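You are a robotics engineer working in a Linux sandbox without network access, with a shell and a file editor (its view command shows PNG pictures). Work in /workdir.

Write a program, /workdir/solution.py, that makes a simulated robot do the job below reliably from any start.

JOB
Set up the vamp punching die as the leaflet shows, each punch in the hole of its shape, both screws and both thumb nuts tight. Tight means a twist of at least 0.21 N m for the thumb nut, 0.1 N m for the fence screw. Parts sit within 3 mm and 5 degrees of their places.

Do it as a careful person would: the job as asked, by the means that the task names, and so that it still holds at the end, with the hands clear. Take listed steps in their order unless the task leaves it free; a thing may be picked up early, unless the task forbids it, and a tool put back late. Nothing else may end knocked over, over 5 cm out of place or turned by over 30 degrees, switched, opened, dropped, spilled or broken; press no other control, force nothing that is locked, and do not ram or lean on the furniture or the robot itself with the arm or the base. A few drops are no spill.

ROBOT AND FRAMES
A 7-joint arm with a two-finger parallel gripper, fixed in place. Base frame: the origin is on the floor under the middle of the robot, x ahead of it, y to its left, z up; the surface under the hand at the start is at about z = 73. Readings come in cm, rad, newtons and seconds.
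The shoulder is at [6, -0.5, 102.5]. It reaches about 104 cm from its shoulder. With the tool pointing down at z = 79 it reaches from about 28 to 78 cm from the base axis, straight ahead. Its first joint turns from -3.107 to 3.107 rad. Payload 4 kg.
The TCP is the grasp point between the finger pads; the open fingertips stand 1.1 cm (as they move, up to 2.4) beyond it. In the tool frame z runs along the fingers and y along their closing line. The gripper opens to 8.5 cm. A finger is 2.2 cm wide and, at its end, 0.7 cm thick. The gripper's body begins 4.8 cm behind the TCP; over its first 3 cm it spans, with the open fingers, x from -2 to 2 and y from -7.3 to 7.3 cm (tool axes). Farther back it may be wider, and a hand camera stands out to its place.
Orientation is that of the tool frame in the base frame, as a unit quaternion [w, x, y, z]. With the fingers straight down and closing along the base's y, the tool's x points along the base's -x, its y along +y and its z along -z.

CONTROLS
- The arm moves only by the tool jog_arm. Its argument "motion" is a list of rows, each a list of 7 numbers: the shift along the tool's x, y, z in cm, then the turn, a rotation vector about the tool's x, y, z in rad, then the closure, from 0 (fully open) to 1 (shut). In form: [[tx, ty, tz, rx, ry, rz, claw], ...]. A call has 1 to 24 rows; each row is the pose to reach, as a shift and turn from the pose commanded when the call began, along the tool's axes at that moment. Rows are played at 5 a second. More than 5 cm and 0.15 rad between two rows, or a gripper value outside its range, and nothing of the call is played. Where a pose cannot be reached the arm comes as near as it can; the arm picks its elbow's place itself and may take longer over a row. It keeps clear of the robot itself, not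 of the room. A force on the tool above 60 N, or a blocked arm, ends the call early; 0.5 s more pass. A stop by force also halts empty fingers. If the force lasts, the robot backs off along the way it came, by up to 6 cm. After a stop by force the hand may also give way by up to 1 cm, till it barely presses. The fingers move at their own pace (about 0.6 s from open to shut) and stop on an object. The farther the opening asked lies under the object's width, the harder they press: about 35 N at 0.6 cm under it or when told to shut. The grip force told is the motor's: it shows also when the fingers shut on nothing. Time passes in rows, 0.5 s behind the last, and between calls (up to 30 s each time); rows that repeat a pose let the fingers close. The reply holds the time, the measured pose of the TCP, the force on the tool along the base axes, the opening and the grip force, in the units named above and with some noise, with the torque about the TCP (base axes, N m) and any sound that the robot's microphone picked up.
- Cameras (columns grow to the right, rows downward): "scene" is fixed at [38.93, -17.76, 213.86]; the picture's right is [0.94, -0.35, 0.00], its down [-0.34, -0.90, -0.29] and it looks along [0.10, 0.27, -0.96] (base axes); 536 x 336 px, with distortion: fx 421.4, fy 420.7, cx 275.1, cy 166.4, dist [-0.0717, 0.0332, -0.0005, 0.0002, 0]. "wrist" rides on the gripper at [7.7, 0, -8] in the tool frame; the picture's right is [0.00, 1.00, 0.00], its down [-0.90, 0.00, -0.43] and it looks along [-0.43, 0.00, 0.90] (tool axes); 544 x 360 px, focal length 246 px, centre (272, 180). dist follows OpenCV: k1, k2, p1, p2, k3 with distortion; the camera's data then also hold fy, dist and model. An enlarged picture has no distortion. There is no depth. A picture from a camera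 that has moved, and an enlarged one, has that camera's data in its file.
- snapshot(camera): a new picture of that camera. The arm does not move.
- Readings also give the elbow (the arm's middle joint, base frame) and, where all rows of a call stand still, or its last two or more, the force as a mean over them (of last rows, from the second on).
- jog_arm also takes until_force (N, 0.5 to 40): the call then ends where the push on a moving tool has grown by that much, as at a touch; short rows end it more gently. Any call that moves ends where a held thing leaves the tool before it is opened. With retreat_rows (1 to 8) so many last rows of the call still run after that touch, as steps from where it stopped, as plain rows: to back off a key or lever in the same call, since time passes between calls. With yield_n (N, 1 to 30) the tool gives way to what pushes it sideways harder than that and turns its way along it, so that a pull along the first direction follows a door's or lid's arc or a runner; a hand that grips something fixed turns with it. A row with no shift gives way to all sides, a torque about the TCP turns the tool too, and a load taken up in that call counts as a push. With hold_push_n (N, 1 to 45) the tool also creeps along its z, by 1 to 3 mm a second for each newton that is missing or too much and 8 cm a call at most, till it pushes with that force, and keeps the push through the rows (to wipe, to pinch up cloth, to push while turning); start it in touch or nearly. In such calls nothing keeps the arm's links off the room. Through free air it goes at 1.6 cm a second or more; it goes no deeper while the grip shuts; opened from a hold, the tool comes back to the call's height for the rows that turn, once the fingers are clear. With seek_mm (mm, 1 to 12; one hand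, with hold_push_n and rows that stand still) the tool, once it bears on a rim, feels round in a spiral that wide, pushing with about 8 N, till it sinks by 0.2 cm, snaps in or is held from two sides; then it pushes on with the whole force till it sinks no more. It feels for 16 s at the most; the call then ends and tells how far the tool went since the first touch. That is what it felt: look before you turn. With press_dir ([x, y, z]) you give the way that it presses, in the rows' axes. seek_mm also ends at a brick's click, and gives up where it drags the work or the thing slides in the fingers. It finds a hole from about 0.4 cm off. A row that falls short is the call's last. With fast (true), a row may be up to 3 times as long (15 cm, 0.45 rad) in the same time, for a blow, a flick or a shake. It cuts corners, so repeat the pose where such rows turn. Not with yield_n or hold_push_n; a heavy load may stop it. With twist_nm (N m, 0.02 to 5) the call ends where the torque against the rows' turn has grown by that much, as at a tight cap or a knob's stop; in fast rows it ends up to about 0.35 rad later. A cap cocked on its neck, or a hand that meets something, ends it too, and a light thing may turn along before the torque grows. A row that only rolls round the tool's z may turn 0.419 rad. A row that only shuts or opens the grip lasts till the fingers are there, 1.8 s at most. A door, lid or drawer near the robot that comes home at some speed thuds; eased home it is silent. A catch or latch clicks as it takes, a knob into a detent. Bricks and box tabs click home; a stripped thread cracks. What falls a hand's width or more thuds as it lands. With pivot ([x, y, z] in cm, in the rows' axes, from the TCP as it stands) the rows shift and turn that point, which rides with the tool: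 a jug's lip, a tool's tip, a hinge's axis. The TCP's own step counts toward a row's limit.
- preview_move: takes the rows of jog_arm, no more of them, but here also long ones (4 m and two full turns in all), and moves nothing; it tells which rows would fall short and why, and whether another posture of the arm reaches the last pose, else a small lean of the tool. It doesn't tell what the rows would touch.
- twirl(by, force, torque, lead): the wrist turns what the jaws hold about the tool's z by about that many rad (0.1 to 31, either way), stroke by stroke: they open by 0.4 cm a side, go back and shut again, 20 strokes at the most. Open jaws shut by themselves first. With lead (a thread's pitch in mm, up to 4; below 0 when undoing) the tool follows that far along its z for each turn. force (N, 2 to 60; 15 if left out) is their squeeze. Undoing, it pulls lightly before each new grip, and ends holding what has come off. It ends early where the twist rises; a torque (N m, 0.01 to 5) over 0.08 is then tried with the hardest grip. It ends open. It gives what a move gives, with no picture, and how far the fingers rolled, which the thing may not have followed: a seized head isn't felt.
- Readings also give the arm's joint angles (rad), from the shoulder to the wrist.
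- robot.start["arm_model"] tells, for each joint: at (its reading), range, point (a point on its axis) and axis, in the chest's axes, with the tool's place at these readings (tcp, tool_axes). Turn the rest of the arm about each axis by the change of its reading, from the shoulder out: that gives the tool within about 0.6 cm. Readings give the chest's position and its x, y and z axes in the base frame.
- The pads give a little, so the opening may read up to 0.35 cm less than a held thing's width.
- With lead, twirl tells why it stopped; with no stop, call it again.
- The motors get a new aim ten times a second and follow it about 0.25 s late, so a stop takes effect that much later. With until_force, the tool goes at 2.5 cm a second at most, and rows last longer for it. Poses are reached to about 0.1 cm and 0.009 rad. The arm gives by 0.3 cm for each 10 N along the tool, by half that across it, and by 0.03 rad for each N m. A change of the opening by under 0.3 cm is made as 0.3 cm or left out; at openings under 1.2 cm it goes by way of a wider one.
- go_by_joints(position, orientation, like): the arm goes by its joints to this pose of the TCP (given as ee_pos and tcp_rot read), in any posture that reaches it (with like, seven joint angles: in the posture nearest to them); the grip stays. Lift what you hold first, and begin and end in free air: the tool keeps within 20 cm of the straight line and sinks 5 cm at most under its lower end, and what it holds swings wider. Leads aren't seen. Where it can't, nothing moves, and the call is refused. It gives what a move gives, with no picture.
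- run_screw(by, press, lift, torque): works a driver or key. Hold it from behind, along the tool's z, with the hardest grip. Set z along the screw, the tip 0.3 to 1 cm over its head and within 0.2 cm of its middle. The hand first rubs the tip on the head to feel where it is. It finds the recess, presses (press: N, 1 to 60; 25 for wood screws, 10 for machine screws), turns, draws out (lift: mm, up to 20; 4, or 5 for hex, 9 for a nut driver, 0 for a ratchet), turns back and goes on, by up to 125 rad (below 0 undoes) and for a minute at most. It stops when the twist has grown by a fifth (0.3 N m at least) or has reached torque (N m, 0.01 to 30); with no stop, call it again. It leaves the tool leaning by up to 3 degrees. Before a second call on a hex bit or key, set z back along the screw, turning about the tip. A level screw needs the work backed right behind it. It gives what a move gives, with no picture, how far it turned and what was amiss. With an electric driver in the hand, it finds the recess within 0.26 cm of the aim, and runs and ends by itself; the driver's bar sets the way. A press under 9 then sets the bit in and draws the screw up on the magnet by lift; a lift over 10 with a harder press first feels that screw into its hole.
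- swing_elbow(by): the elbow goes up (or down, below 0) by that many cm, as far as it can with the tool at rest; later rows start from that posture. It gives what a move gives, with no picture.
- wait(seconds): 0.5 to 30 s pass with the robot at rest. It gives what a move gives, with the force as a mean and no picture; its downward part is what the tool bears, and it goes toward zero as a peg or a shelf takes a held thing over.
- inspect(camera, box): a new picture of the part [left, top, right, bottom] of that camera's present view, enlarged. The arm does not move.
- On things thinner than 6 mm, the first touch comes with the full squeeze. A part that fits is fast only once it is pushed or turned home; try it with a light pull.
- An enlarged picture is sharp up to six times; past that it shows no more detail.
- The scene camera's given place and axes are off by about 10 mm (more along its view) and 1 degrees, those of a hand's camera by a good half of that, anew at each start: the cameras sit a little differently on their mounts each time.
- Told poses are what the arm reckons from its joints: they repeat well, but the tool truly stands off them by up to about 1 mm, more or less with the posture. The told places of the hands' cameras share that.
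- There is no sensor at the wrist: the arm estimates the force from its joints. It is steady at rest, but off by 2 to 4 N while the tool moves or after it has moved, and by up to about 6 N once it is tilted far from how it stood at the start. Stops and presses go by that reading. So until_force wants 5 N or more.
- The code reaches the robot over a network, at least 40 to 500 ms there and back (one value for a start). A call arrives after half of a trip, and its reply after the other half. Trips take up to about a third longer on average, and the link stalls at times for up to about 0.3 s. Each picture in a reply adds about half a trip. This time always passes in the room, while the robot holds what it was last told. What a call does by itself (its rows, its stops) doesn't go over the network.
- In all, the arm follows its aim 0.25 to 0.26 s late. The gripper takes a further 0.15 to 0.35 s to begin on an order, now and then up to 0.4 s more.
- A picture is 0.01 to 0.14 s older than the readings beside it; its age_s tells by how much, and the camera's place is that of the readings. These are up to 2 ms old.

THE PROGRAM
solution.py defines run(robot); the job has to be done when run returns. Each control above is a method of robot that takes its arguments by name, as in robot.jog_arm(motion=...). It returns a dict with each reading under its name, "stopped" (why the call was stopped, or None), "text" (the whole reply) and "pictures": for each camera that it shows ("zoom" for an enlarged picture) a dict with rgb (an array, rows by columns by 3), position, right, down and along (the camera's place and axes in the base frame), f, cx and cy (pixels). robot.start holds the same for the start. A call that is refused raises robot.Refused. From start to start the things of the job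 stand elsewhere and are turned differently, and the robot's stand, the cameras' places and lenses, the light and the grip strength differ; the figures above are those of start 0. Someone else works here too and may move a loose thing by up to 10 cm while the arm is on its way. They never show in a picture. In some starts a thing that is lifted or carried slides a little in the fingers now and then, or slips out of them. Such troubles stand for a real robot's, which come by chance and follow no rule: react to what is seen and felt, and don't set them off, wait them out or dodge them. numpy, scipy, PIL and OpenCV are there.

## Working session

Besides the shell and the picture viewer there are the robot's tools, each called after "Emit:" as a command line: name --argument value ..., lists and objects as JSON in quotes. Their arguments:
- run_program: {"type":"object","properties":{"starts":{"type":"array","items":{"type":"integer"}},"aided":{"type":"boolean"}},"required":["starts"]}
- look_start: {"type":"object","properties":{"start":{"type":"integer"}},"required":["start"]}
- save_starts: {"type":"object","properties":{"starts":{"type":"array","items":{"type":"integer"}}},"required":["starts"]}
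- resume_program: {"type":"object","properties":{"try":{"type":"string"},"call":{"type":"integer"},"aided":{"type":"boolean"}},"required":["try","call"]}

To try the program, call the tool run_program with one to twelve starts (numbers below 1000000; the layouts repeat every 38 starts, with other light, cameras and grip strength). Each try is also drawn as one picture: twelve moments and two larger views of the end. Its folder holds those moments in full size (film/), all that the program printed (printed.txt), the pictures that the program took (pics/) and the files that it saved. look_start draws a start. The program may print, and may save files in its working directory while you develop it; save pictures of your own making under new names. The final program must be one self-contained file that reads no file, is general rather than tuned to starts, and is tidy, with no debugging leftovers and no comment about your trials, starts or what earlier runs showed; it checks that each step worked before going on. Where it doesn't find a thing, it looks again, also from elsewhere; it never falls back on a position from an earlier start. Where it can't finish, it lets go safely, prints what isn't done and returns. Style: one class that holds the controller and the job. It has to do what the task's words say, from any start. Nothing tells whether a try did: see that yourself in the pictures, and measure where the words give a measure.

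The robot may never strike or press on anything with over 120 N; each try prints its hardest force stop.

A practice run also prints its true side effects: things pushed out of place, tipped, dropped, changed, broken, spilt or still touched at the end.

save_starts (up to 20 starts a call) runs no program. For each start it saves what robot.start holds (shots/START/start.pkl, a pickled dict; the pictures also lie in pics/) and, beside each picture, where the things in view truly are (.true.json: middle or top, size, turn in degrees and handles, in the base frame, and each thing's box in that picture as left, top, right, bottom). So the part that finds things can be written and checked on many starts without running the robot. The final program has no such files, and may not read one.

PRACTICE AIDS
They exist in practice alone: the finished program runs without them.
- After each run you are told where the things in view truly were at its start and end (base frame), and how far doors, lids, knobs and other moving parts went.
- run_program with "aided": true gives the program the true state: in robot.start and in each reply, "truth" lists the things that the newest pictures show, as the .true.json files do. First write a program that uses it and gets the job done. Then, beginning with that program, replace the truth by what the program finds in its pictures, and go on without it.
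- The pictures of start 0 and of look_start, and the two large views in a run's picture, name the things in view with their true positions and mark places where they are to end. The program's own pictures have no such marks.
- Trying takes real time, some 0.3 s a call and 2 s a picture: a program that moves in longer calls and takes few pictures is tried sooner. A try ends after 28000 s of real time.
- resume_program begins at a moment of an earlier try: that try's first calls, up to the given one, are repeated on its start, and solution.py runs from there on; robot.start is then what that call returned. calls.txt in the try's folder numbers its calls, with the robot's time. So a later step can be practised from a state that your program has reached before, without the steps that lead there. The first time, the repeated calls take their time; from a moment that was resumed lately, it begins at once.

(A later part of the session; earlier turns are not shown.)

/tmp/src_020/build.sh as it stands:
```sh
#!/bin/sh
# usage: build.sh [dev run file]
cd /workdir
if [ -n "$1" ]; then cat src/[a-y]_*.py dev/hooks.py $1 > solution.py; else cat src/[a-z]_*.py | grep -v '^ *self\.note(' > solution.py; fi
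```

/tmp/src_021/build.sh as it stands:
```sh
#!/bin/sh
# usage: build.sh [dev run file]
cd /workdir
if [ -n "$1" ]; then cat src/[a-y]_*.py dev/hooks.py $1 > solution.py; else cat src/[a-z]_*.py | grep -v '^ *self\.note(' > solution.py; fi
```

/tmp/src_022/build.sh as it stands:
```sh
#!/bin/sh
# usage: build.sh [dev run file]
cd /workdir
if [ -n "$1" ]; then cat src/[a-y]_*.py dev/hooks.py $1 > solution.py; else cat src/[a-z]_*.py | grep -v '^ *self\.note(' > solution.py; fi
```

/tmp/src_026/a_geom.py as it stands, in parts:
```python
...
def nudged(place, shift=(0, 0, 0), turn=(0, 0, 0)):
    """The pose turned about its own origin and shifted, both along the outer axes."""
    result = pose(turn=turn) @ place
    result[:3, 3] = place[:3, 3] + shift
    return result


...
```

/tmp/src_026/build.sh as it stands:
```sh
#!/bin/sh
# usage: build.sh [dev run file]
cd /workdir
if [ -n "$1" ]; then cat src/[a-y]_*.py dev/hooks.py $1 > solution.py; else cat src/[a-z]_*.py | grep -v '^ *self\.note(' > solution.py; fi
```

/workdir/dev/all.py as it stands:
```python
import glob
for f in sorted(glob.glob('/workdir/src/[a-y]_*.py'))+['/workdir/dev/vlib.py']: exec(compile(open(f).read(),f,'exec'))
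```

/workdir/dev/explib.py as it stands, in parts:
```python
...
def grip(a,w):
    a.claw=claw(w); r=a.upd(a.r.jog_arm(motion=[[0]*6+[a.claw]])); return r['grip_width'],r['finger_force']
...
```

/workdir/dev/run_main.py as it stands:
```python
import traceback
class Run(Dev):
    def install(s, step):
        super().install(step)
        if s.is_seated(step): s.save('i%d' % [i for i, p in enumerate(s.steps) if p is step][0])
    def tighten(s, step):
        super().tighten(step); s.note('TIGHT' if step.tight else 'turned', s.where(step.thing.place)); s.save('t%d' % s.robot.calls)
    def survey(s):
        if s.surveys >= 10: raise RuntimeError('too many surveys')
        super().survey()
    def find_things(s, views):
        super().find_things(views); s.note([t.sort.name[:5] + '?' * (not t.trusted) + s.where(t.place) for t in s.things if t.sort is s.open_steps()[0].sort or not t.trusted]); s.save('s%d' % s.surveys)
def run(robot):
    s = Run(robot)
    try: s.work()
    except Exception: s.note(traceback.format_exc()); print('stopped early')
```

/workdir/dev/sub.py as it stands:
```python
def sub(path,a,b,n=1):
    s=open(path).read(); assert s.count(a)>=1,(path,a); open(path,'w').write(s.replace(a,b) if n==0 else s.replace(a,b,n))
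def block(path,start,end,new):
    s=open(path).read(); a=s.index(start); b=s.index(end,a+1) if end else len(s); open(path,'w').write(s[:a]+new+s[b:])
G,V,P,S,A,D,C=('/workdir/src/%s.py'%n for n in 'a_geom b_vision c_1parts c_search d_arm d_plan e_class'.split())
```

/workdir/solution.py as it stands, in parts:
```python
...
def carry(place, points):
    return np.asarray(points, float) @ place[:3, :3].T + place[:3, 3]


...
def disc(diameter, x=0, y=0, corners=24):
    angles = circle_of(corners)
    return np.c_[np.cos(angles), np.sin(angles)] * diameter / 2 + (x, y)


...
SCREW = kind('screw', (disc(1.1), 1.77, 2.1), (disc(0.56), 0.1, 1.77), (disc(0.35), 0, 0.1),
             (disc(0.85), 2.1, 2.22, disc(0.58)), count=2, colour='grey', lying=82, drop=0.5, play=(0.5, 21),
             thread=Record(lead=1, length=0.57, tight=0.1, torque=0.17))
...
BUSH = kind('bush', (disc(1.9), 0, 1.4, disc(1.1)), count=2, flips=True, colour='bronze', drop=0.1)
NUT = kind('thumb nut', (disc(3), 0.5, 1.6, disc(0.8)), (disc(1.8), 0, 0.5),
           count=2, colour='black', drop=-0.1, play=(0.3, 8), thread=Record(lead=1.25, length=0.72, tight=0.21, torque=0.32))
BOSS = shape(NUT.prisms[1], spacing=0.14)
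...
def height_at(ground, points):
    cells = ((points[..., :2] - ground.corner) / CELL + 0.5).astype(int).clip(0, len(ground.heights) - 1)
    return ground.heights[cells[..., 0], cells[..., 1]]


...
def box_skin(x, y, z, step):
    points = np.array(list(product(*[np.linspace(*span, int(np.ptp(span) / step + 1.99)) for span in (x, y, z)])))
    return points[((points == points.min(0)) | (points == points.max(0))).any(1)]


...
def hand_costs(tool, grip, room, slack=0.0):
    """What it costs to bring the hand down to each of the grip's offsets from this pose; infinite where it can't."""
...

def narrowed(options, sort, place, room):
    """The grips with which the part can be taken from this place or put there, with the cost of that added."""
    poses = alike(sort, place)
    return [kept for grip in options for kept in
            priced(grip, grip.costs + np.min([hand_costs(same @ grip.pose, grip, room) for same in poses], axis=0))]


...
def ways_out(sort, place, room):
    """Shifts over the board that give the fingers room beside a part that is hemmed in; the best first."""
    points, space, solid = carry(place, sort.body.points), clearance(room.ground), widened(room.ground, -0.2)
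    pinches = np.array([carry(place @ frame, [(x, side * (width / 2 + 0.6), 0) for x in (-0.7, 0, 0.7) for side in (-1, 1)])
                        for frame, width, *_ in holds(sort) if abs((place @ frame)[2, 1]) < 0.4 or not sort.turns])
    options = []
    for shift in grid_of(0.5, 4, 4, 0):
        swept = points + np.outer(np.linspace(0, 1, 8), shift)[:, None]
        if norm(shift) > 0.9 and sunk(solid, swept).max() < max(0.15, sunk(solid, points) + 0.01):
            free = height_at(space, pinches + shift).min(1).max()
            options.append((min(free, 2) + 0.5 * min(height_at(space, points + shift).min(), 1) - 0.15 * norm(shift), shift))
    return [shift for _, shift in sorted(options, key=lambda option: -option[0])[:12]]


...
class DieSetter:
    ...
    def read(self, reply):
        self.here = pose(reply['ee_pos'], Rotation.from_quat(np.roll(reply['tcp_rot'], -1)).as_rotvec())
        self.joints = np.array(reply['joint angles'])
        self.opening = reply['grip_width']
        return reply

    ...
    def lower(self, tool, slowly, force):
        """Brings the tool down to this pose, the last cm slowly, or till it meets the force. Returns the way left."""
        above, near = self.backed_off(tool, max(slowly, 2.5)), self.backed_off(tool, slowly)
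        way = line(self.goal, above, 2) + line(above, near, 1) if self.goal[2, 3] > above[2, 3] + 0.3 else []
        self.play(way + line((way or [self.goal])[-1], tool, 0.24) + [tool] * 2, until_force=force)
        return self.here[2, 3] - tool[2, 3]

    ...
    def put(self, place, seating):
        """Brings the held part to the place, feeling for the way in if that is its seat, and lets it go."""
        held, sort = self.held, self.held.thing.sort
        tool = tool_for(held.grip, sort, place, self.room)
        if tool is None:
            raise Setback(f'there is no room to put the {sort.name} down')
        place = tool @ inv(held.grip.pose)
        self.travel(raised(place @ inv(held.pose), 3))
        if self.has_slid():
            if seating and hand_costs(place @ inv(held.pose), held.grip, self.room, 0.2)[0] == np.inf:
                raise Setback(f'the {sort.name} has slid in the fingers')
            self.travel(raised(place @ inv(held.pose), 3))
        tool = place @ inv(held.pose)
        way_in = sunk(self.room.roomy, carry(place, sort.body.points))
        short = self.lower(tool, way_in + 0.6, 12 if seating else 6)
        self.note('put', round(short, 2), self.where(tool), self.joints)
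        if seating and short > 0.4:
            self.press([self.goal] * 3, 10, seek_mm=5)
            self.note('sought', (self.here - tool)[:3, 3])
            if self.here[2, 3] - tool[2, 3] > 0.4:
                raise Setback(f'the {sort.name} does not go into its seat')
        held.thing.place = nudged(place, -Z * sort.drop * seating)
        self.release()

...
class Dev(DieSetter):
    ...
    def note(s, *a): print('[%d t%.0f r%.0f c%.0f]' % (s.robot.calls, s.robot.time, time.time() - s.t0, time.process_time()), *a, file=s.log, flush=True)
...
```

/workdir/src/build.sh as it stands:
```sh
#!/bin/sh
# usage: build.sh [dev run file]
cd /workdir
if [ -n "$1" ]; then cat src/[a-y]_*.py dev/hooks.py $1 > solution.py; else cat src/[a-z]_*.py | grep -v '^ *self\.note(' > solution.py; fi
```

```bash
cd /workdir && grep -a "until_force': 8" runs/028_start12/calls.log | sed -E 's/.*ee_pos: (\[[^]]*\]).*mean force: (\[[^]]*\]).*/\1 \2/' | cut -c1-100 | paste - - -; grep -a "\] die" runs/028_start12/log.txt | sed -E 's/.*\[([0-9]+) t.*die \S+/\1/' | paste - - - - | cut -c1-200; grep -ac "sound\|heard" runs/028_start12/calls.log
```

```text
[47.03, 39.75, 80.04] [2.15, -0.84, -2.22]	[47.01, 39.85, 80.08] [0.65, 0.62, -1.75]	[47.02, 39.76, 79.98] [1.41, 2.28, -1.63]
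[47.03, 39.68, 80.07] [0.93, 0.98, -1.79]	[46.94, 39.76, 80.0] [1.17, 0.11, -1.44]	[47.06, 39.75, 80.0] [2.12, -0.24, -2.1]
[47.06, 39.73, 79.99] [0.75, 0.75, -2.54]	[46.99, 39.72, 80.03] [0.39, 0.81, -1.09]	[47.01, 39.72, 80.1] [0.26, -0.69, -1.25]
[47.0, 39.7, 80.05] [2.32, -0.2, -1.92]	[47.0, 39.67, 80.09] [1.5, -0.54, -0.22]	[47.01, 39.73, 80.03] [0.34, 0.02, -0.57]
[47.04, 39.79, 80.04] [1.47, 0.54, -1.6]	[46.98, 39.75, 80.0] [0.7, -0.8, -0.51]	[47.04, 39.69, 80.05] [3.74, -0.55, -0.97]
[46.97, 39.67, 80.0] [1.77, 0.36, 0.1]	[47.04, 39.71, 80.04] [1.47, 0.45, -1.63]	[47.08, 39.4, 80.02] [1.21, 0.6, -1.89]
[47.25, 39.19, 79.98] [0.72, 0.73, -1.96]	[47.26, 39.22, 79.99] [0.44, 1.26, -1.6]	362 jog_arm 10 {'until_force': 8} time_s: 1259.1 | ee_pos: [47.17, 39.21, 79.19] | tcp_rot: [-0.001,
[47.31, 39.11, 80.04] [1.62, 0.72, -1.77]	[47.22, 39.11, 80.05] [-0.53, 0.2, -0.6]	[47.17, 39.16, 79.95] [2.76, 0.61, -1.57]
[47.15, 39.09, 79.99] [1.5, -0.45, -1.7]		
32 [0.02 0.02 0.00 t0 h-0.0]	48 [0.02 0.02 0.00 t0 h0.0]	54 [0.03 0.03 0.00 t0 h0.1]	69 [0.00 0.02 0.00 t0 h0.0]
84 [0.02 -0.02 0.00 t0 h0.1]	100 [0.01 -0.04 0.00 t0 h0.3]	115 [0.01 -0.04 0.00 t0 h0.3]	130 [0.01 -0.04 0.00 t0 h0.3]
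145 [0.02 -0.02 0.00 t0 h0.4]	160 [0.02 -0.03 0.00 t0 h0.3]	175 [0.02 -0.03 0.00 t0 h0.3]	190 [0.05 -0.03 0.00 t0 h0.4]
206 [0.05 -0.03 0.00 t0 h0.3]	221 [0.02 -0.01 0.00 t0 h0.4]	236 [0.05 -0.01 0.00 t0 h0.4]	251 [0.05 -0.04 0.00 t0 h0.4]
266 [0.06 -0.05 0.00 t0 h0.4]	281 [0.07 -0.05 0.00 t0 h0.5]	296 [0.02 -0.01 0.00 t0 h0.7]	311 [0.25 -0.06 0.00 t0 h1.3]
326 [0.47 -0.10 0.00 t0 h2.0]	341 [0.45 -0.11 0.00 t0 h2.0]	357 [0.44 -0.13 0.00 t0 h2.1]	375 [0.45 -0.14 0.00 t0 h2.3]
390 [0.46 -0.13 0.00 t0 h2.3]	396 [0.47 -0.14 0.00 t0 h2.3]	410 [0.45 -0.14 0.00 t0 h2.2]	425 [0.47 -0.20 0.00 t0 h2.5]
440 [0.54 -0.37 0.00 t0 h3.6]			
0
```

```bash
cd /workdir && export OPENBLAS_NUM_THREADS=1 && cat > /tmp/e.py <<'E'
exec(open('/workdir/dev/sub.py').read())
sub(C,'''        short = self.lower(tool, way_in + 0.6, 12 if seating else 6)
        self.note('put', round(short, 2),''','''        # A screw that falls onto its thread may jolt the fence, so it is held for as long as the fingers have room.
        deeper = room_below(tool, held.grip, self.room, sort.drop) if seating and sort is SCREW else 0
        short = self.lower(nudged(tool, -Z * deeper), way_in + deeper + 0.6, 12 if seating else 6) - deeper
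        self.note('put', round(short, 2), deeper,''')
sub(D,'''def narrowed(''','''def room_below(tool, grip, room, limit):
    """How much farther down from this pose the hand can go, short of the limit."""
    return max((depth for depth in np.arange(0, limit - 0.07, 0.05)
                if hand_costs(nudged(tool, -Z * depth), grip, room, 0.12)[0] < np.inf), default=0)


def narrowed(''')
E
python3 /tmp/e.py; src/build.sh; awk 'length>120{print FILENAME":"NR": "length}' solution.py; grep -n '.\{121,\}' src/*.py | grep -v "self.note(" ; cat src/a_geom.py src/z_run.py
```

```text
solution.py:303: 126
solution.py:502: 125
solution.py:638: 122
solution.py:784: 125
solution.py:885: 130
solution.py:943: 123
solution.py:1102: 124
solution.py:1109: 125
src/b_vision.py:153:            lines = pixels[bounding, None] + view.scale * np.array([-0.2, -0.1, 0.15, 0.3])[:, None] * normals[bounding, None]
src/c_1parts.py:49:           count=2, colour='black', drop=-0.1, play=(0.3, 8), thread=Record(lead=1.25, length=0.72, tight=0.21, torque=0.32))
src/c_search.py:100:        if all(support < sort.sure or norm((carry(place, sort.spot) - spot)[:2]) > width / 2 for support, place in found):
src/d_arm.py:29:    return [np.array([q1, q2, 0, q4, -np.arctan2(way * wrist[1, 2], way * wrist[0, 2]), way * np.arccos(min(1, wrist[2, 2])),
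src/d_plan.py:19:                 box_skin((-2, 2), (0, 6.3 + opening / 8.5), (-8, -4.8), 1.5), box_skin((6.5, 9.7), (0, 1.4), (-11.4, -8.3), 1.6),
src/d_plan.py:77:        grip = changed(grip, pose=grip.pose @ pose(grip.offsets[best]), offsets=np.zeros((1, 3)), costs=grip.costs[[best]])
src/d_plan.py:236:    pinches = np.array([carry(place @ frame, [(x, side * (width / 2 + 0.6), 0) for x in (-0.7, 0, 0.7) for side in (-1, 1)])
src/d_plan.py:243:            options.append((min(free, 2) + 0.5 * min(height_at(space, points + shift).min(), 1) - 0.15 * norm(shift), shift))
"""Sets up the vamp punching die as its leaflet shows.

Lengths are in cm, angles in rad, poses are 4x4 matrices. The die's frame has its origin on the
board under the middle of the base, x along the base, y away from the fence and z up.
"""
import re
from contextlib import suppress
from functools import lru_cache
from itertools import islice, product
from types import SimpleNamespace as Record

import cv2
import numpy as np
from numpy.linalg import inv, norm
from scipy import ndimage
from scipy.spatial.transform import Rotation

X, Y, Z = np.eye(3)
deg = np.radians


def changed(record, **fields):
    return Record(**{**vars(record), **fields})


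# ---------------------------------------------------------------- poses

def pose(shift=(0, 0, 0), turn=(0, 0, 0)):
    """The pose with this position and rotation vector."""
    result = np.eye(4)
    result[:3, :3] = cv2.Rodrigues(np.array(turn, float))[0]
    result[:3, 3] = shift
    return result


def nudged(place, shift=(0, 0, 0), turn=(0, 0, 0)):
    """The pose turned about its own origin and shifted, both along the outer axes."""
    result = pose(turn=turn) @ place
    result[:3, 3] = place[:3, 3] + shift
    return result


def carry(place, points):
    return np.asarray(points, float) @ place[:3, :3].T + place[:3, 3]


def turn_of(place):
    return Rotation.from_matrix(place[:3, :3]).as_rotvec()


def unit(vector):
    return vector / np.maximum(norm(vector, axis=-1, keepdims=True), 1e-9)


def angle_between(a, b):
    return np.arctan2(norm(np.cross(a, b)), a @ b)


def turn_onto(a, b):
    """The shortest turn that takes direction a to direction b."""
    return unit(np.cross(a, b)) * angle_between(a, b)


def yaw_of(direction):
    return np.arctan2(direction[1], direction[0])


def wrap(angle):
    return (angle + np.pi) % (2 * np.pi) - np.pi


def circle_of(count):
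    return np.arange(count) * 2 * np.pi / count


# ---------------------------------------------------------------- shapes

def disc(diameter, x=0, y=0, corners=24):
    angles = circle_of(corners)
    return np.c_[np.cos(angles), np.sin(angles)] * diameter / 2 + (x, y)


def oblong(length, width, x=0, y=0, rounding=0):
    corners = np.array([(1, 1), (-1, 1), (-1, -1), (1, -1)]) * (length / 2 - rounding, width / 2 - rounding)
    if rounding:
        angles = (np.arange(4)[:, None] + np.linspace(0, 1, 4)).ravel() * np.pi / 2
        corners = np.repeat(corners, 4, axis=0) + rounding * np.c_[np.cos(angles), np.sin(angles)]
    return corners + (x, y)


def diamond(side, x=0, y=0):
    return disc(side * 2 ** 0.5, x, y, corners=4)


def shape(*prisms, spacing=0.2, colour=None, painted=1):
    """A body of convex prisms (outline, bottom, top, holes...): its edge samples and bounding planes.

    A sample holds its point, the edge's direction and the normals of the two faces that meet there.
    So many prisms as are painted, from the first on, have the colour.
    """
    samples, hulls, corners, ends = [], [], [], []

    def add_edge(start, end, face_a, face_b):
        count = max(1, round(norm(end - start) / spacing))
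        for share in (np.arange(count) + 0.5) / count:
            samples.append([start + share * (end - start), unit(end - start), face_a, face_b])

    for outline, bottom, top, *holes in prisms:
        ring = np.c_[outline, np.zeros(len(outline))]
        following = np.roll(ring, -1, axis=0)
        sides = unit(np.cross(following - ring, Z))
        for i, side in enumerate(sides):
            add_edge(ring[i] + bottom * Z, ring[i] + top * Z, sides[i - 1], side)
        for height, face in ((bottom, -Z), (top, Z)):
            for start, end, side in zip(ring, following, sides):
                add_edge(start + height * Z, end + height * Z, side, face)
            for hole in holes:
                for start, end in zip(hole, np.roll(hole, -1, axis=0)):
                    add_edge(np.r_[start, height], np.r_[end, height], face, face)
        hulls.append(np.r_[np.c_[sides, -(sides * ring).sum(1)], [[0, 0, 1, -top], [0, 0, -1, bottom]]])
        corners.append(np.r_[ring + bottom * Z, ring + top * Z])
        ends.append(len(samples))
    points, along, face_a, face_b = np.array(samples).transpose(1, 0, 2)
    bend = (face_a * face_b).sum(1)
    low, high = points.min(0), points.max(0)
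    return Record(points=points, along=along, face_a=face_a, face_b=face_b, sharp=(bend < 0.5) | (bend > 0.9999),
                  colour=colour, painted=np.arange(len(points)) < ends[:painted][-1], hulls=hulls, corners=corners,
                  middle=(low + high) / 2, radius=norm(high - low) / 2, top=high[2])


def hidden(points, eye, body):
    """Which points the body hides from the eye, all in the body's frame."""
    result = np.zeros(len(points), bool)
    for planes in body.hulls:
        start = points @ planes[:, :3].T + planes[:, 3] + 0.02
        slope = (eye - points) @ planes[:, :3].T
        crossing = -start / np.where(abs(slope) < 1e-9, 1e-9, slope)
        enter = np.where(slope < 0, crossing, 0).max(1).clip(0)
        result |= enter < np.where(slope >= 0, crossing, 1).min(1)
    return result


def facing_edges(body, eye):
    """The numbers of the body's edge samples that the eye (in its frame) sees, and which are on its outline."""
    sight = eye - body.points
    a, b = (sight * body.face_a).sum(1) > 0, (sight * body.face_b).sum(1) > 0
    seen = np.flatnonzero((a ^ b) | (body.sharp & a))
    if len(body.hulls) > 1:
        seen = seen[~hidden(body.points[seen], eye, body)]
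    return seen, (a ^ b)[seen]


def run(robot):
    DieSetter(robot).work()
```

```bash
cd /workdir && sed -n '1,/^def align/p' src/b_vision.py; sed -n '/^def standing_out/,$p' src/b_vision.py | grep -v "^$" | sed '/^def refine/,/return support, moved/d'
```

```text
# ---------------------------------------------------------------- pictures

def project(view, points):
    """The pixels of points that are given in the camera's frame."""
    return points[..., :2] / np.maximum(points[..., 2:], 0.1) * view.f + view.centre


def sample(image, pixels):
    rows = pixels.reshape(len(pixels), -1, 2).astype(np.float32)
    values = cv2.remap(image, rows, None, cv2.INTER_LINEAR, borderMode=cv2.BORDER_REPLICATE)
    return values.reshape(pixels.shape[:-1] + image.shape[2:])


def tones(view):
    """The picture on a logarithmic scale, where an edge is as strong in the shade as in the light."""
    return cv2.GaussianBlur(np.log(view.rgb + np.float32(30)), (0, 0), 0.8)


def contour(view, body, place):
    """The body's visible edge samples: points (its frame), pixels, outward normals, and which bound its colour.

    The body's place and those of the view's blockers (body, place) are given in the camera's frame.
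    """
    seen, outline = facing_edges(body, inv(place)[:3, 3])
    points = carry(place, body.points[seen])
    pixels = project(view, points)
    along, outward = (project(view, points + 0.01 * way[seen] @ place[:3, :3].T) - pixels
                      for way in (body.along, body.face_a + body.face_b))
    normals = unit(along) @ [[0, 1], [-1, 0]]
    normals[(normals * outward).sum(1) < 0] *= -1
    keep = (pixels > 4).all(1) & (pixels < np.array(view.rgb.shape[1::-1]) - 5).all(1)
    keep &= norm(along, axis=1) * points[:, 2] / view.f > 0.002
    sight = unit(carry(place, body.middle))
    for blocker, spot in view.blockers:
        middle = carry(spot, blocker.middle)
        if norm(middle - (middle @ sight) * sight) < blocker.radius + body.radius:
            back = inv(spot)
            keep[keep] = ~hidden(carry(back, points[keep]), back[:3, 3], blocker)
    return body.points[seen][keep], pixels[keep], normals[keep], (outline & body.painted[seen])[keep]


def nearest_edges(image, pixels, normals, reach):
    """How far along each normal the likeliest edge lies, and how clear it is (0 to 1)."""
    steps = np.arange(-np.ceil(reach) - 2, np.ceil(reach) + 3)
    lines = pixels[:, None] + steps[:, None] * normals[:, None]
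    aside = normals[:, None] @ [[0, 1], [-1, 0]]
    left, middle, right = (sample(image, lines + k * aside) for k in (-1, 0, 1))
    band = (left + middle + right) / 3
    across = norm(band[:, 2:] - band[:, :-2], axis=2)
    lengthwise = norm(right - left, axis=2)[:, 1:-1]
    clear = (across - lengthwise).clip(0)
    clear = (clear / (across + 0.12))[:, 1:-1]
    before, here, after = across[:, :-2], across[:, 1:-1], across[:, 2:]
    steps = steps[2:-2]
    clear = clear * ((here >= before) & (here > after))
    best = np.arange(len(pixels)), (clear * np.exp(-(steps / reach) ** 2)).argmax(1)
    fraction = (after - before)[best] / np.maximum(2 * (2 * here - before - after)[best], 1e-6)
    return steps[best[1]] + fraction.clip(-0.5, 0.5), clear[best]


def align(sightings, spread, reaches):
def standing_out(views, body, place):
    """How much more of its colour the views show just inside the body's outline than just outside (up to 1)."""
    steps = []
    for view in views:
        _, pixels, normals, bounding = contour(view, body, inv(view.eye) @ place)
        if bounding.any():
            lines = pixels[bounding, None] + view.scale * np.array([-0.2, -0.1, 0.15, 0.3])[:, None] * normals[bounding, None]
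            steps.extend(sample(tint(view, body.colour), lines) @ [0.5, 0.5, -0.5, -0.5])
    return np.sum(steps) / (len(steps) + 10)
def best_pose(views, body, places, shifts, blur, costs=0):
    scores = slide(views, body, places, [shifts] * len(places), blur) - costs
    place, shift = np.unravel_index(scores.argmax(), scores.shape)
    return nudged(places[place], shifts[shift])
def plan_view(view, image, plane, size, cell):
    """The image as it falls on a plane, in cells from the plane's origin on."""
    onto = (inv(view.eye) @ plane)[:3, [0, 1, 3]] * (cell, cell, 1)
    lens = np.array([[view.f, 0, view.centre[0]], [0, view.f, view.centre[1]], [0, 0, 1]])
    return cv2.warpPerspective(image, lens @ onto, size, flags=cv2.INTER_LINEAR | cv2.WARP_INVERSE_MAP)
def amid(views, bodies):
    """The views, with these bodies (body, place) as blockers too."""
    return [changed(view, blockers=view.blockers + [(body, inv(view.eye) @ place) for body, place in bodies])
            for view in views]
def open_pixels(view, colour=None):
    """1 where no blocker is in the picture, or none of this colour."""
    mask = np.ones(view.rgb.shape[:2], np.float32)
    for body, place in view.blockers:
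        for corners in body.corners if colour in (None, body.colour) else []:
            cv2.fillConvexPoly(mask, cv2.convexHull(project(view, carry(place, corners)).astype(np.int32)), 0)
    return mask
def plan_edges(views, plane, extent, cell):
    """The edges that the views agree on in a plane."""
    size = tuple(2 * int(length / cell) for length in extent)
    field, cover = np.zeros((size[1], size[0], 2), np.float32), np.zeros(size[::-1], np.float32)
    for view in views:
        image, valid = (plan_view(view, layer, plane, size, cell / 2) for layer in (tones(view), open_pixels(view)))
        valid = cv2.erode(valid, np.ones((7, 7))) > 0.99
        field += edge_field(image, 1.6) * valid[..., None]
        cover += valid
    field = cv2.resize(field / (cover + 0.3)[..., None], None, fx=0.5, fy=0.5, interpolation=cv2.INTER_AREA)
    return Record(field=field, plane=plane @ pose((cell / 4, cell / 4, 0)), cell=cell)
def outline_matches(edges, sort):
    """Places of a flat thing whose top face lies in the plane of these edges, the likeliest first."""
    body, height = sort.body, sort.grip[1]
    rim = (abs(body.points[:, 2] - height) < 1e-6) & (body.face_b[:, 2] > 0.5)
    points, normals = body.points[rim] / edges.cell, np.cross(body.along[rim], Z)
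    half = int(norm(points[:, :2], axis=1).max()) + 2
    field = np.pad(edges.field, ((half, half), (half, half), (0, 0)))
    best, best_angle = np.zeros((2, *edges.field.shape[:2]))
    for angle in np.arange(0, np.pi * (2 if sort.turns == 1 else 1), 1.5 / half):
        turn = pose(turn=Z * angle)
        x, y = np.round(carry(turn, points)[:, :2] + half).astype(int).T
        pattern = np.zeros((2 * half + 1, 2 * half + 1, 2), np.float32)
        np.add.at(pattern, (y, x), doubled(carry(turn, normals)) / len(points))
        score = cv2.matchTemplate(field, pattern, cv2.TM_CCORR)
        best_angle[score > best] = angle
        best = np.maximum(best, score)
    peaks = np.argwhere(best == ndimage.maximum_filter(best, 7))
    return [edges.plane @ pose((x * edges.cell, y * edges.cell, -height), Z * (best_angle[y, x] + half_turn))
            for y, x in peaks[np.argsort(-best[tuple(peaks.T)])[:60]]
            for half_turn in ((0, np.pi) if sort.turns == 1 else (0,))]
def best_of(fits):
    return max(fits, key=lambda fit: fit[0])
def cut_out(view, point, radius):
    """The part of a view round this point, or None if the point is not in it."""
    seen = carry(inv(view.eye), point)
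    middle, size = project(view, seen), np.array(view.rgb.shape[1::-1])
    border = 0.8 * view.f / seen[2]
    if seen[2] < 8 or (middle < border).any() or (middle > size - border).any():
        return None
    half = radius * view.f / seen[2] + 8
    left, top = (middle - half).clip(0).astype(int)
    right, bottom = (middle + half).astype(int)
    return changed(view, rgb=view.rgb[top:bottom, left:right], centre=view.centre - (left, top))
def cut_outs(views, point, radius):
    return [part for part in (cut_out(view, point, radius) for view in views) if part]
HUES = {'red': (8, 20, 0.08, 0.4), 'bronze': (48, 16, 0.2, 0.45), 'gold': (78, 16, 0.28, 0.68),
        'green': (150, 24, 0.13, 0.35), 'blue': (217, 28, 0.1, 0.33)}
def tint(view, colour):
    """How much each pixel looks like this colour, from 0 to 1.
    Black, which is bluish, is told by being paler and darker than what is round it; grey by being paler or glinting.
    """
    def usual(layer, size):
        step = max(1, round(view.scale * size / 9))
        return cv2.resize(ndimage.median_filter(layer[step // 2::step, step // 2::step], 9), layer.shape[::-1])
    red, green, blue = cv2.split(tones(changed(view, rgb=np.minimum(view.rgb * view.balance, 255))))
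    purity, hue = cv2.cartToPolar(red - green, green - blue + 0.07 * (colour == 'black'))
    if colour == 'black':
        paler, darker = 1.6 - purity / (0.6 * usual(purity, 7.2) + 0.01), (usual(green, 7.2) - green) / 0.3
        return paler.clip(0, 1) * (darker + 0.7).clip(0.25, 1)
    if colour == 'grey':
        around, patch = usual(purity, 3.2), np.ones([max(3, round(0.35 * view.scale) | 1)] * 2)
        glint = cv2.morphologyEx(green, cv2.MORPH_CLOSE, patch) - cv2.morphologyEx(green, cv2.MORPH_OPEN, patch)
        paler = ((around - purity) / (0.5 * around + 0.06)).clip(0, 1)
        return ((0.2 - purity) / 0.12).clip(0, 1) * (paler + 5 * glint - 0.3).clip(0, 1) * open_pixels(view, colour)
    middle, width, weak, strong = HUES[colour]
    return np.exp(-(wrap(hue - deg(middle)) / deg(width)) ** 4) * ((purity - weak) / (strong - weak)).clip(0, 1)
def spots(views, plane, extent, heights, colour, size, cell=0.2):
    """Points above a plane where the views agree on a spot of this colour and size, the clearest first."""
    cells = tuple(int(length / cell) for length in extent)
    total, cover = np.zeros((2, len(heights), cells[1], cells[0]), np.float32)
    for view in views:
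        free = cv2.erode(open_pixels(view), np.ones((5, 5)))
        layers = np.dstack([cv2.GaussianBlur(tint(view, colour) * free, (0, 0), 1.2), free])
        for i, height in enumerate(heights):
            flat = plan_view(view, layers, plane @ pose(Z * height), cells, cell)
            total[i] += flat[..., 0]
            cover[i] += flat[..., 1]
    mean = total / np.maximum(cover, 2.5)
    mean = np.array([cv2.GaussianBlur(layer, (0, 0), 0.25 * size / cell) - cv2.GaussianBlur(layer, (0, 0), size / cell)
                     for layer in mean ** 1.5])
    peaks = np.argwhere((mean == ndimage.maximum_filter(mean, (3, 5, 5))) & (mean > 0.015))
    peaks = peaks[np.argsort(-mean[tuple(peaks.T)])]
    return carry(plane, np.c_[peaks[:, 2] * cell, peaks[:, 1] * cell, heights[peaks[:, 0]]])
```

```bash
cd /workdir && export OPENBLAS_NUM_THREADS=1 && cat > /tmp/e.py <<'E'
exec(open('/workdir/dev/sub.py').read())
sub(V,'''    steps = []
    for view in views:
        _, pixels, normals, bounding''','''    steps, offsets = [], np.array([[-0.2], [-0.1], [0.15], [0.3]])
    for view in views:
        _, pixels, normals, bounding''')
sub(V,"view.scale * np.array([-0.2, -0.1, 0.15, 0.3])[:, None] * normals","view.scale * offsets * normals")
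sub(P,'''(disc(1.8), 0, 0.5),
           count=2, colour='black', drop=-0.1, play''','''(disc(1.8), 0, 0.5), count=2, colour='black', drop=-0.1,
           play''')
sub(S,'''        if all(support < sort.sure or norm((carry(place, sort.spot) - spot)[:2]) > width / 2 for support, place in found):
''','''        known = [carry(place, sort.spot) for support, place in found if support >= sort.sure]
        if all(norm((other - spot)[:2]) > width / 2 for other in known):
''')
sub(A,'''way * wrist[0, 2]), way * np.arccos(min(1, wrist[2, 2])),
                      np.arctan2(way * wrist[2, 1], way * wrist[2, 0])]) for way in (1, -1)]''','''way * wrist[0, 2]),
                      way * np.arccos(min(1, wrist[2, 2])), np.arctan2(way * wrist[2, 1], way * wrist[2, 0])])
            for way in (1, -1)]''')
sub(D,"(-8, -4.8), 1.5), box_skin((6.5","(-8, -4.8), 1.5),\n                 box_skin((6.5")
sub(D,"offsets=np.zeros((1, 3)), costs=grip.costs[[best]])","offsets=np.zeros((1, 3)),\n                       costs=grip.costs[[best]])")
sub(D,'''    pinches = np.array([carry(place @ frame, [(x, side * (width / 2 + 0.6), 0) for x in (-0.7, 0, 0.7) for side in (-1, 1)])
''','''    touches = np.array(list(product((-0.7, 0, 0.7), (-1, 1), [0])))
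    pinches = np.array([carry(place @ frame, touches * (1, width / 2 + 0.6, 0))
''')
sub(D,'''            free = height_at(space, pinches + shift).min(1).max()
            options.append((min(free, 2) + 0.5 * min(height_at(space, points + shift).min(), 1) - 0.15 * norm(shift), shift))
''','''            free, apart = height_at(space, pinches + shift).min(1).max(), height_at(space, points + shift).min()
            options.append((min(free, 2) + 0.5 * min(apart, 1) - 0.15 * norm(shift), shift))
''')
E
python3 /tmp/e.py; src/build.sh; awk 'length>120{print FILENAME":"NR": "length}' solution.py; python3 -m pyflakes solution.py 2>&1 | head; src/build.sh dev/run_main.py; timeout 500 python3 dev/mock.py 0, 2>&1 | tail -5 | cut -c1-250; rm -rf /tmp/src_029; cp -r src /tmp/src_029; df -h /workdir | tail -1
```

```text
python3.13: No module named pyflakes
    pixels = project(view, points)
  File "/workdir/src/b_vision.py", line 7, in project
    return points[..., :2] / np.maximum(points[..., 2:], 0.1) * view.f + view.centre
                                                                ^^^^^^
AttributeError: 'types.SimpleNamespace' object has no attribute 'f'
/dev/vda        252G   13G   69G  16% /
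```

```bash
cd /workdir && export OPENBLAS_NUM_THREADS=1 && cat dev/mock.py | head -40 | cut -c1-220
```

```text
exec(open('/workdir/dev/all.py').read())
KINDS={k.name:k for k in FLAT_SORTS+SMALL_SORTS+(BASE,)}
class Mock:
    class Refused(Exception): pass
    def __init__(s,st):
        s.start=pickle.load(open(f'/workdir/shots/{st}/start.pkl','rb')); s.T=nudged(hand(0.3),(50,15,105)); s.q=joints_for(s.T); s.w=8.5; s.t=0; s.calls=0; s.me=None; s.warned=0
        s.start.update(s.reply())
    def reply(s,stopped=None):
        return {'ee_pos':s.T[:3,3],'tcp_rot':np.roll(Rotation.from_matrix(s.T[:3,:3]).as_quat(),1),'joint angles':s.q,'grip_width':s.w,'stopped':stopped,'text':'','time_s':s.t,'fingers rolled':16,'force':[0,0,0]}
    def jog_arm(s,motion,**k):
        assert 1<=len(motion)<=24; base=s.T; bad={}; s.calls+=1; s.t+=0.9+len(motion)*.2; prev=np.eye(4)
        for r in motion:
            P=pose(r[:3],r[3:6]); assert 0<=r[6]<=1
            assert norm(P[:3,3]-prev[:3,3])<=5 and norm(turn_of(inv(prev)@P))<=.15,('row too long',norm(P[:3,3]-prev[:3,3]),norm(turn_of(inv(prev)@P)))
            prev=P; s.T=base@P; q=s.q+min((wrap(p-s.q) for p in postures(s.T)),key=norm)
            if norm(tool_at(q)[:3,3]-s.T[:3,3])>.05: bad['reach']=round(norm(tool_at(q)[:3,3]-s.T[:3,3]),2)
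            if abs(q[4:]).max()>3.05 or abs(q[5])>2.04: bad['limit']=q
            if abs(q-s.q).max()>.6: bad['jump']=(s.q,q)
            s.q=q
            if s.me and s.me.room:
                d=sunk(s.me.room.ground,carry(s.T,np.concatenate(hand_points(max(round(s.w,1),.1),max(round(s.w,1),.1)))))
                if d>max(0.02,bad.get('hit',(0,))[0]): bad['hit']=(round(float(d),2),s.me.where(s.T))
        if bad:
            import traceback; fs=[f.name for f in traceback.extract_stack()][-6:-3]
            if 'drag' not in fs and 'feel_level' not in fs and s.warned<6: s.warned+=1; print('   !!',(s.me.open_steps() or s.me.steps)[0].sort.name,fs,bad)
        w=8.5*(1-r[6]); s.w=s.width if w<0.1 else w
        return s.reply()
    def go_by_joints(s,position,orientation,like): s.q=np.array(like); s.T=tool_at(like); return s.reply()
    def twirl(s,**k): print('   twirl',k,s.me.where(s.T)); s.T=nudged(s.T,-Z*0.25*k['lead']); return s.reply('the twist rose to the torque asked for')
    def swing_elbow(s,by): return s.reply()
class Blind(DieSetter):
    verbose=False
    def note(s,*a):
        if s.verbose and a[0]=='plan' or a[0] in('SETBACK','drag','neighbour'): print('  ',*a)
    def where(s,p,b=0): return np.round((inv(s.board)@p)[:3,3],1)
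    def find_die(s):
        s.board=s.S['frame']; s.told_mount=s.S['told_mount']; s.correction=s.S['correction']; s.set_board(s.board); s.robot.width=0.; s.feel_level()
    def find_leaflet(s):
        super().find_leaflet(); s.backdrop=STAND,s.board@pose((3,19.5,-.9))@pose(turn=X*deg(60)); s.chart()
    def photo(s,points,margin): return Record(eye=np.eye(4),blockers=[],opening=s.opening,rgb=np.ones((4,4,3)))
```

```bash
cd /workdir && export OPENBLAS_NUM_THREADS=1 && sed -i "2a steadied=lambda view,whole,place: view" dev/mock.py && timeout 550 python3 dev/mock.py 0,10,19 2>&1 | grep -v twirl | tail -12 | cut -c1-250
```

```text
   !! screw ['install', 'shift', 'put'] {'hit': (0.03, array([-5.8, -5. ,  5.3]))}
   !! screw ['install', 'shift', 'put'] {'hit': (0.03, array([-5.8, -5. ,  5.3]))}
   !! screw ['install', 'shift', 'put'] {'hit': (0.02, array([ 3.4, -2.6,  5.3]))}
   !! screw ['install', 'shift', 'put'] {'hit': (0.02, array([ 3.4, -2.6,  5.3]))}
The die is set up; both screws and both thumb nuts are tight.
10 calls 410 time 1035 cpu 89
   !! screw ['install', 'shift', 'put'] {'hit': (0.02, array([-3.4, -2.6,  5.3]))}
   !! screw ['install', 'shift', 'put'] {'hit': (0.02, array([-3.4, -2.6,  5.3]))}
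   !! slot punch ['install', 'shift', 'put'] {'limit': array([-0.453,  0.582,  0.   ,  2.467, -2.627,  0.572,  3.067])}
   !! slot punch ['install', 'shift', 'put'] {'limit': array([-0.453,  0.582,  0.   ,  2.467, -2.627,  0.572,  3.067])}
The die is set up; both screws and both thumb nuts are tight.
19 calls 395 time 1001 cpu 91
```

```bash
cd /workdir; src/build.sh dev/run_main.py
```

```text
(no output)
```

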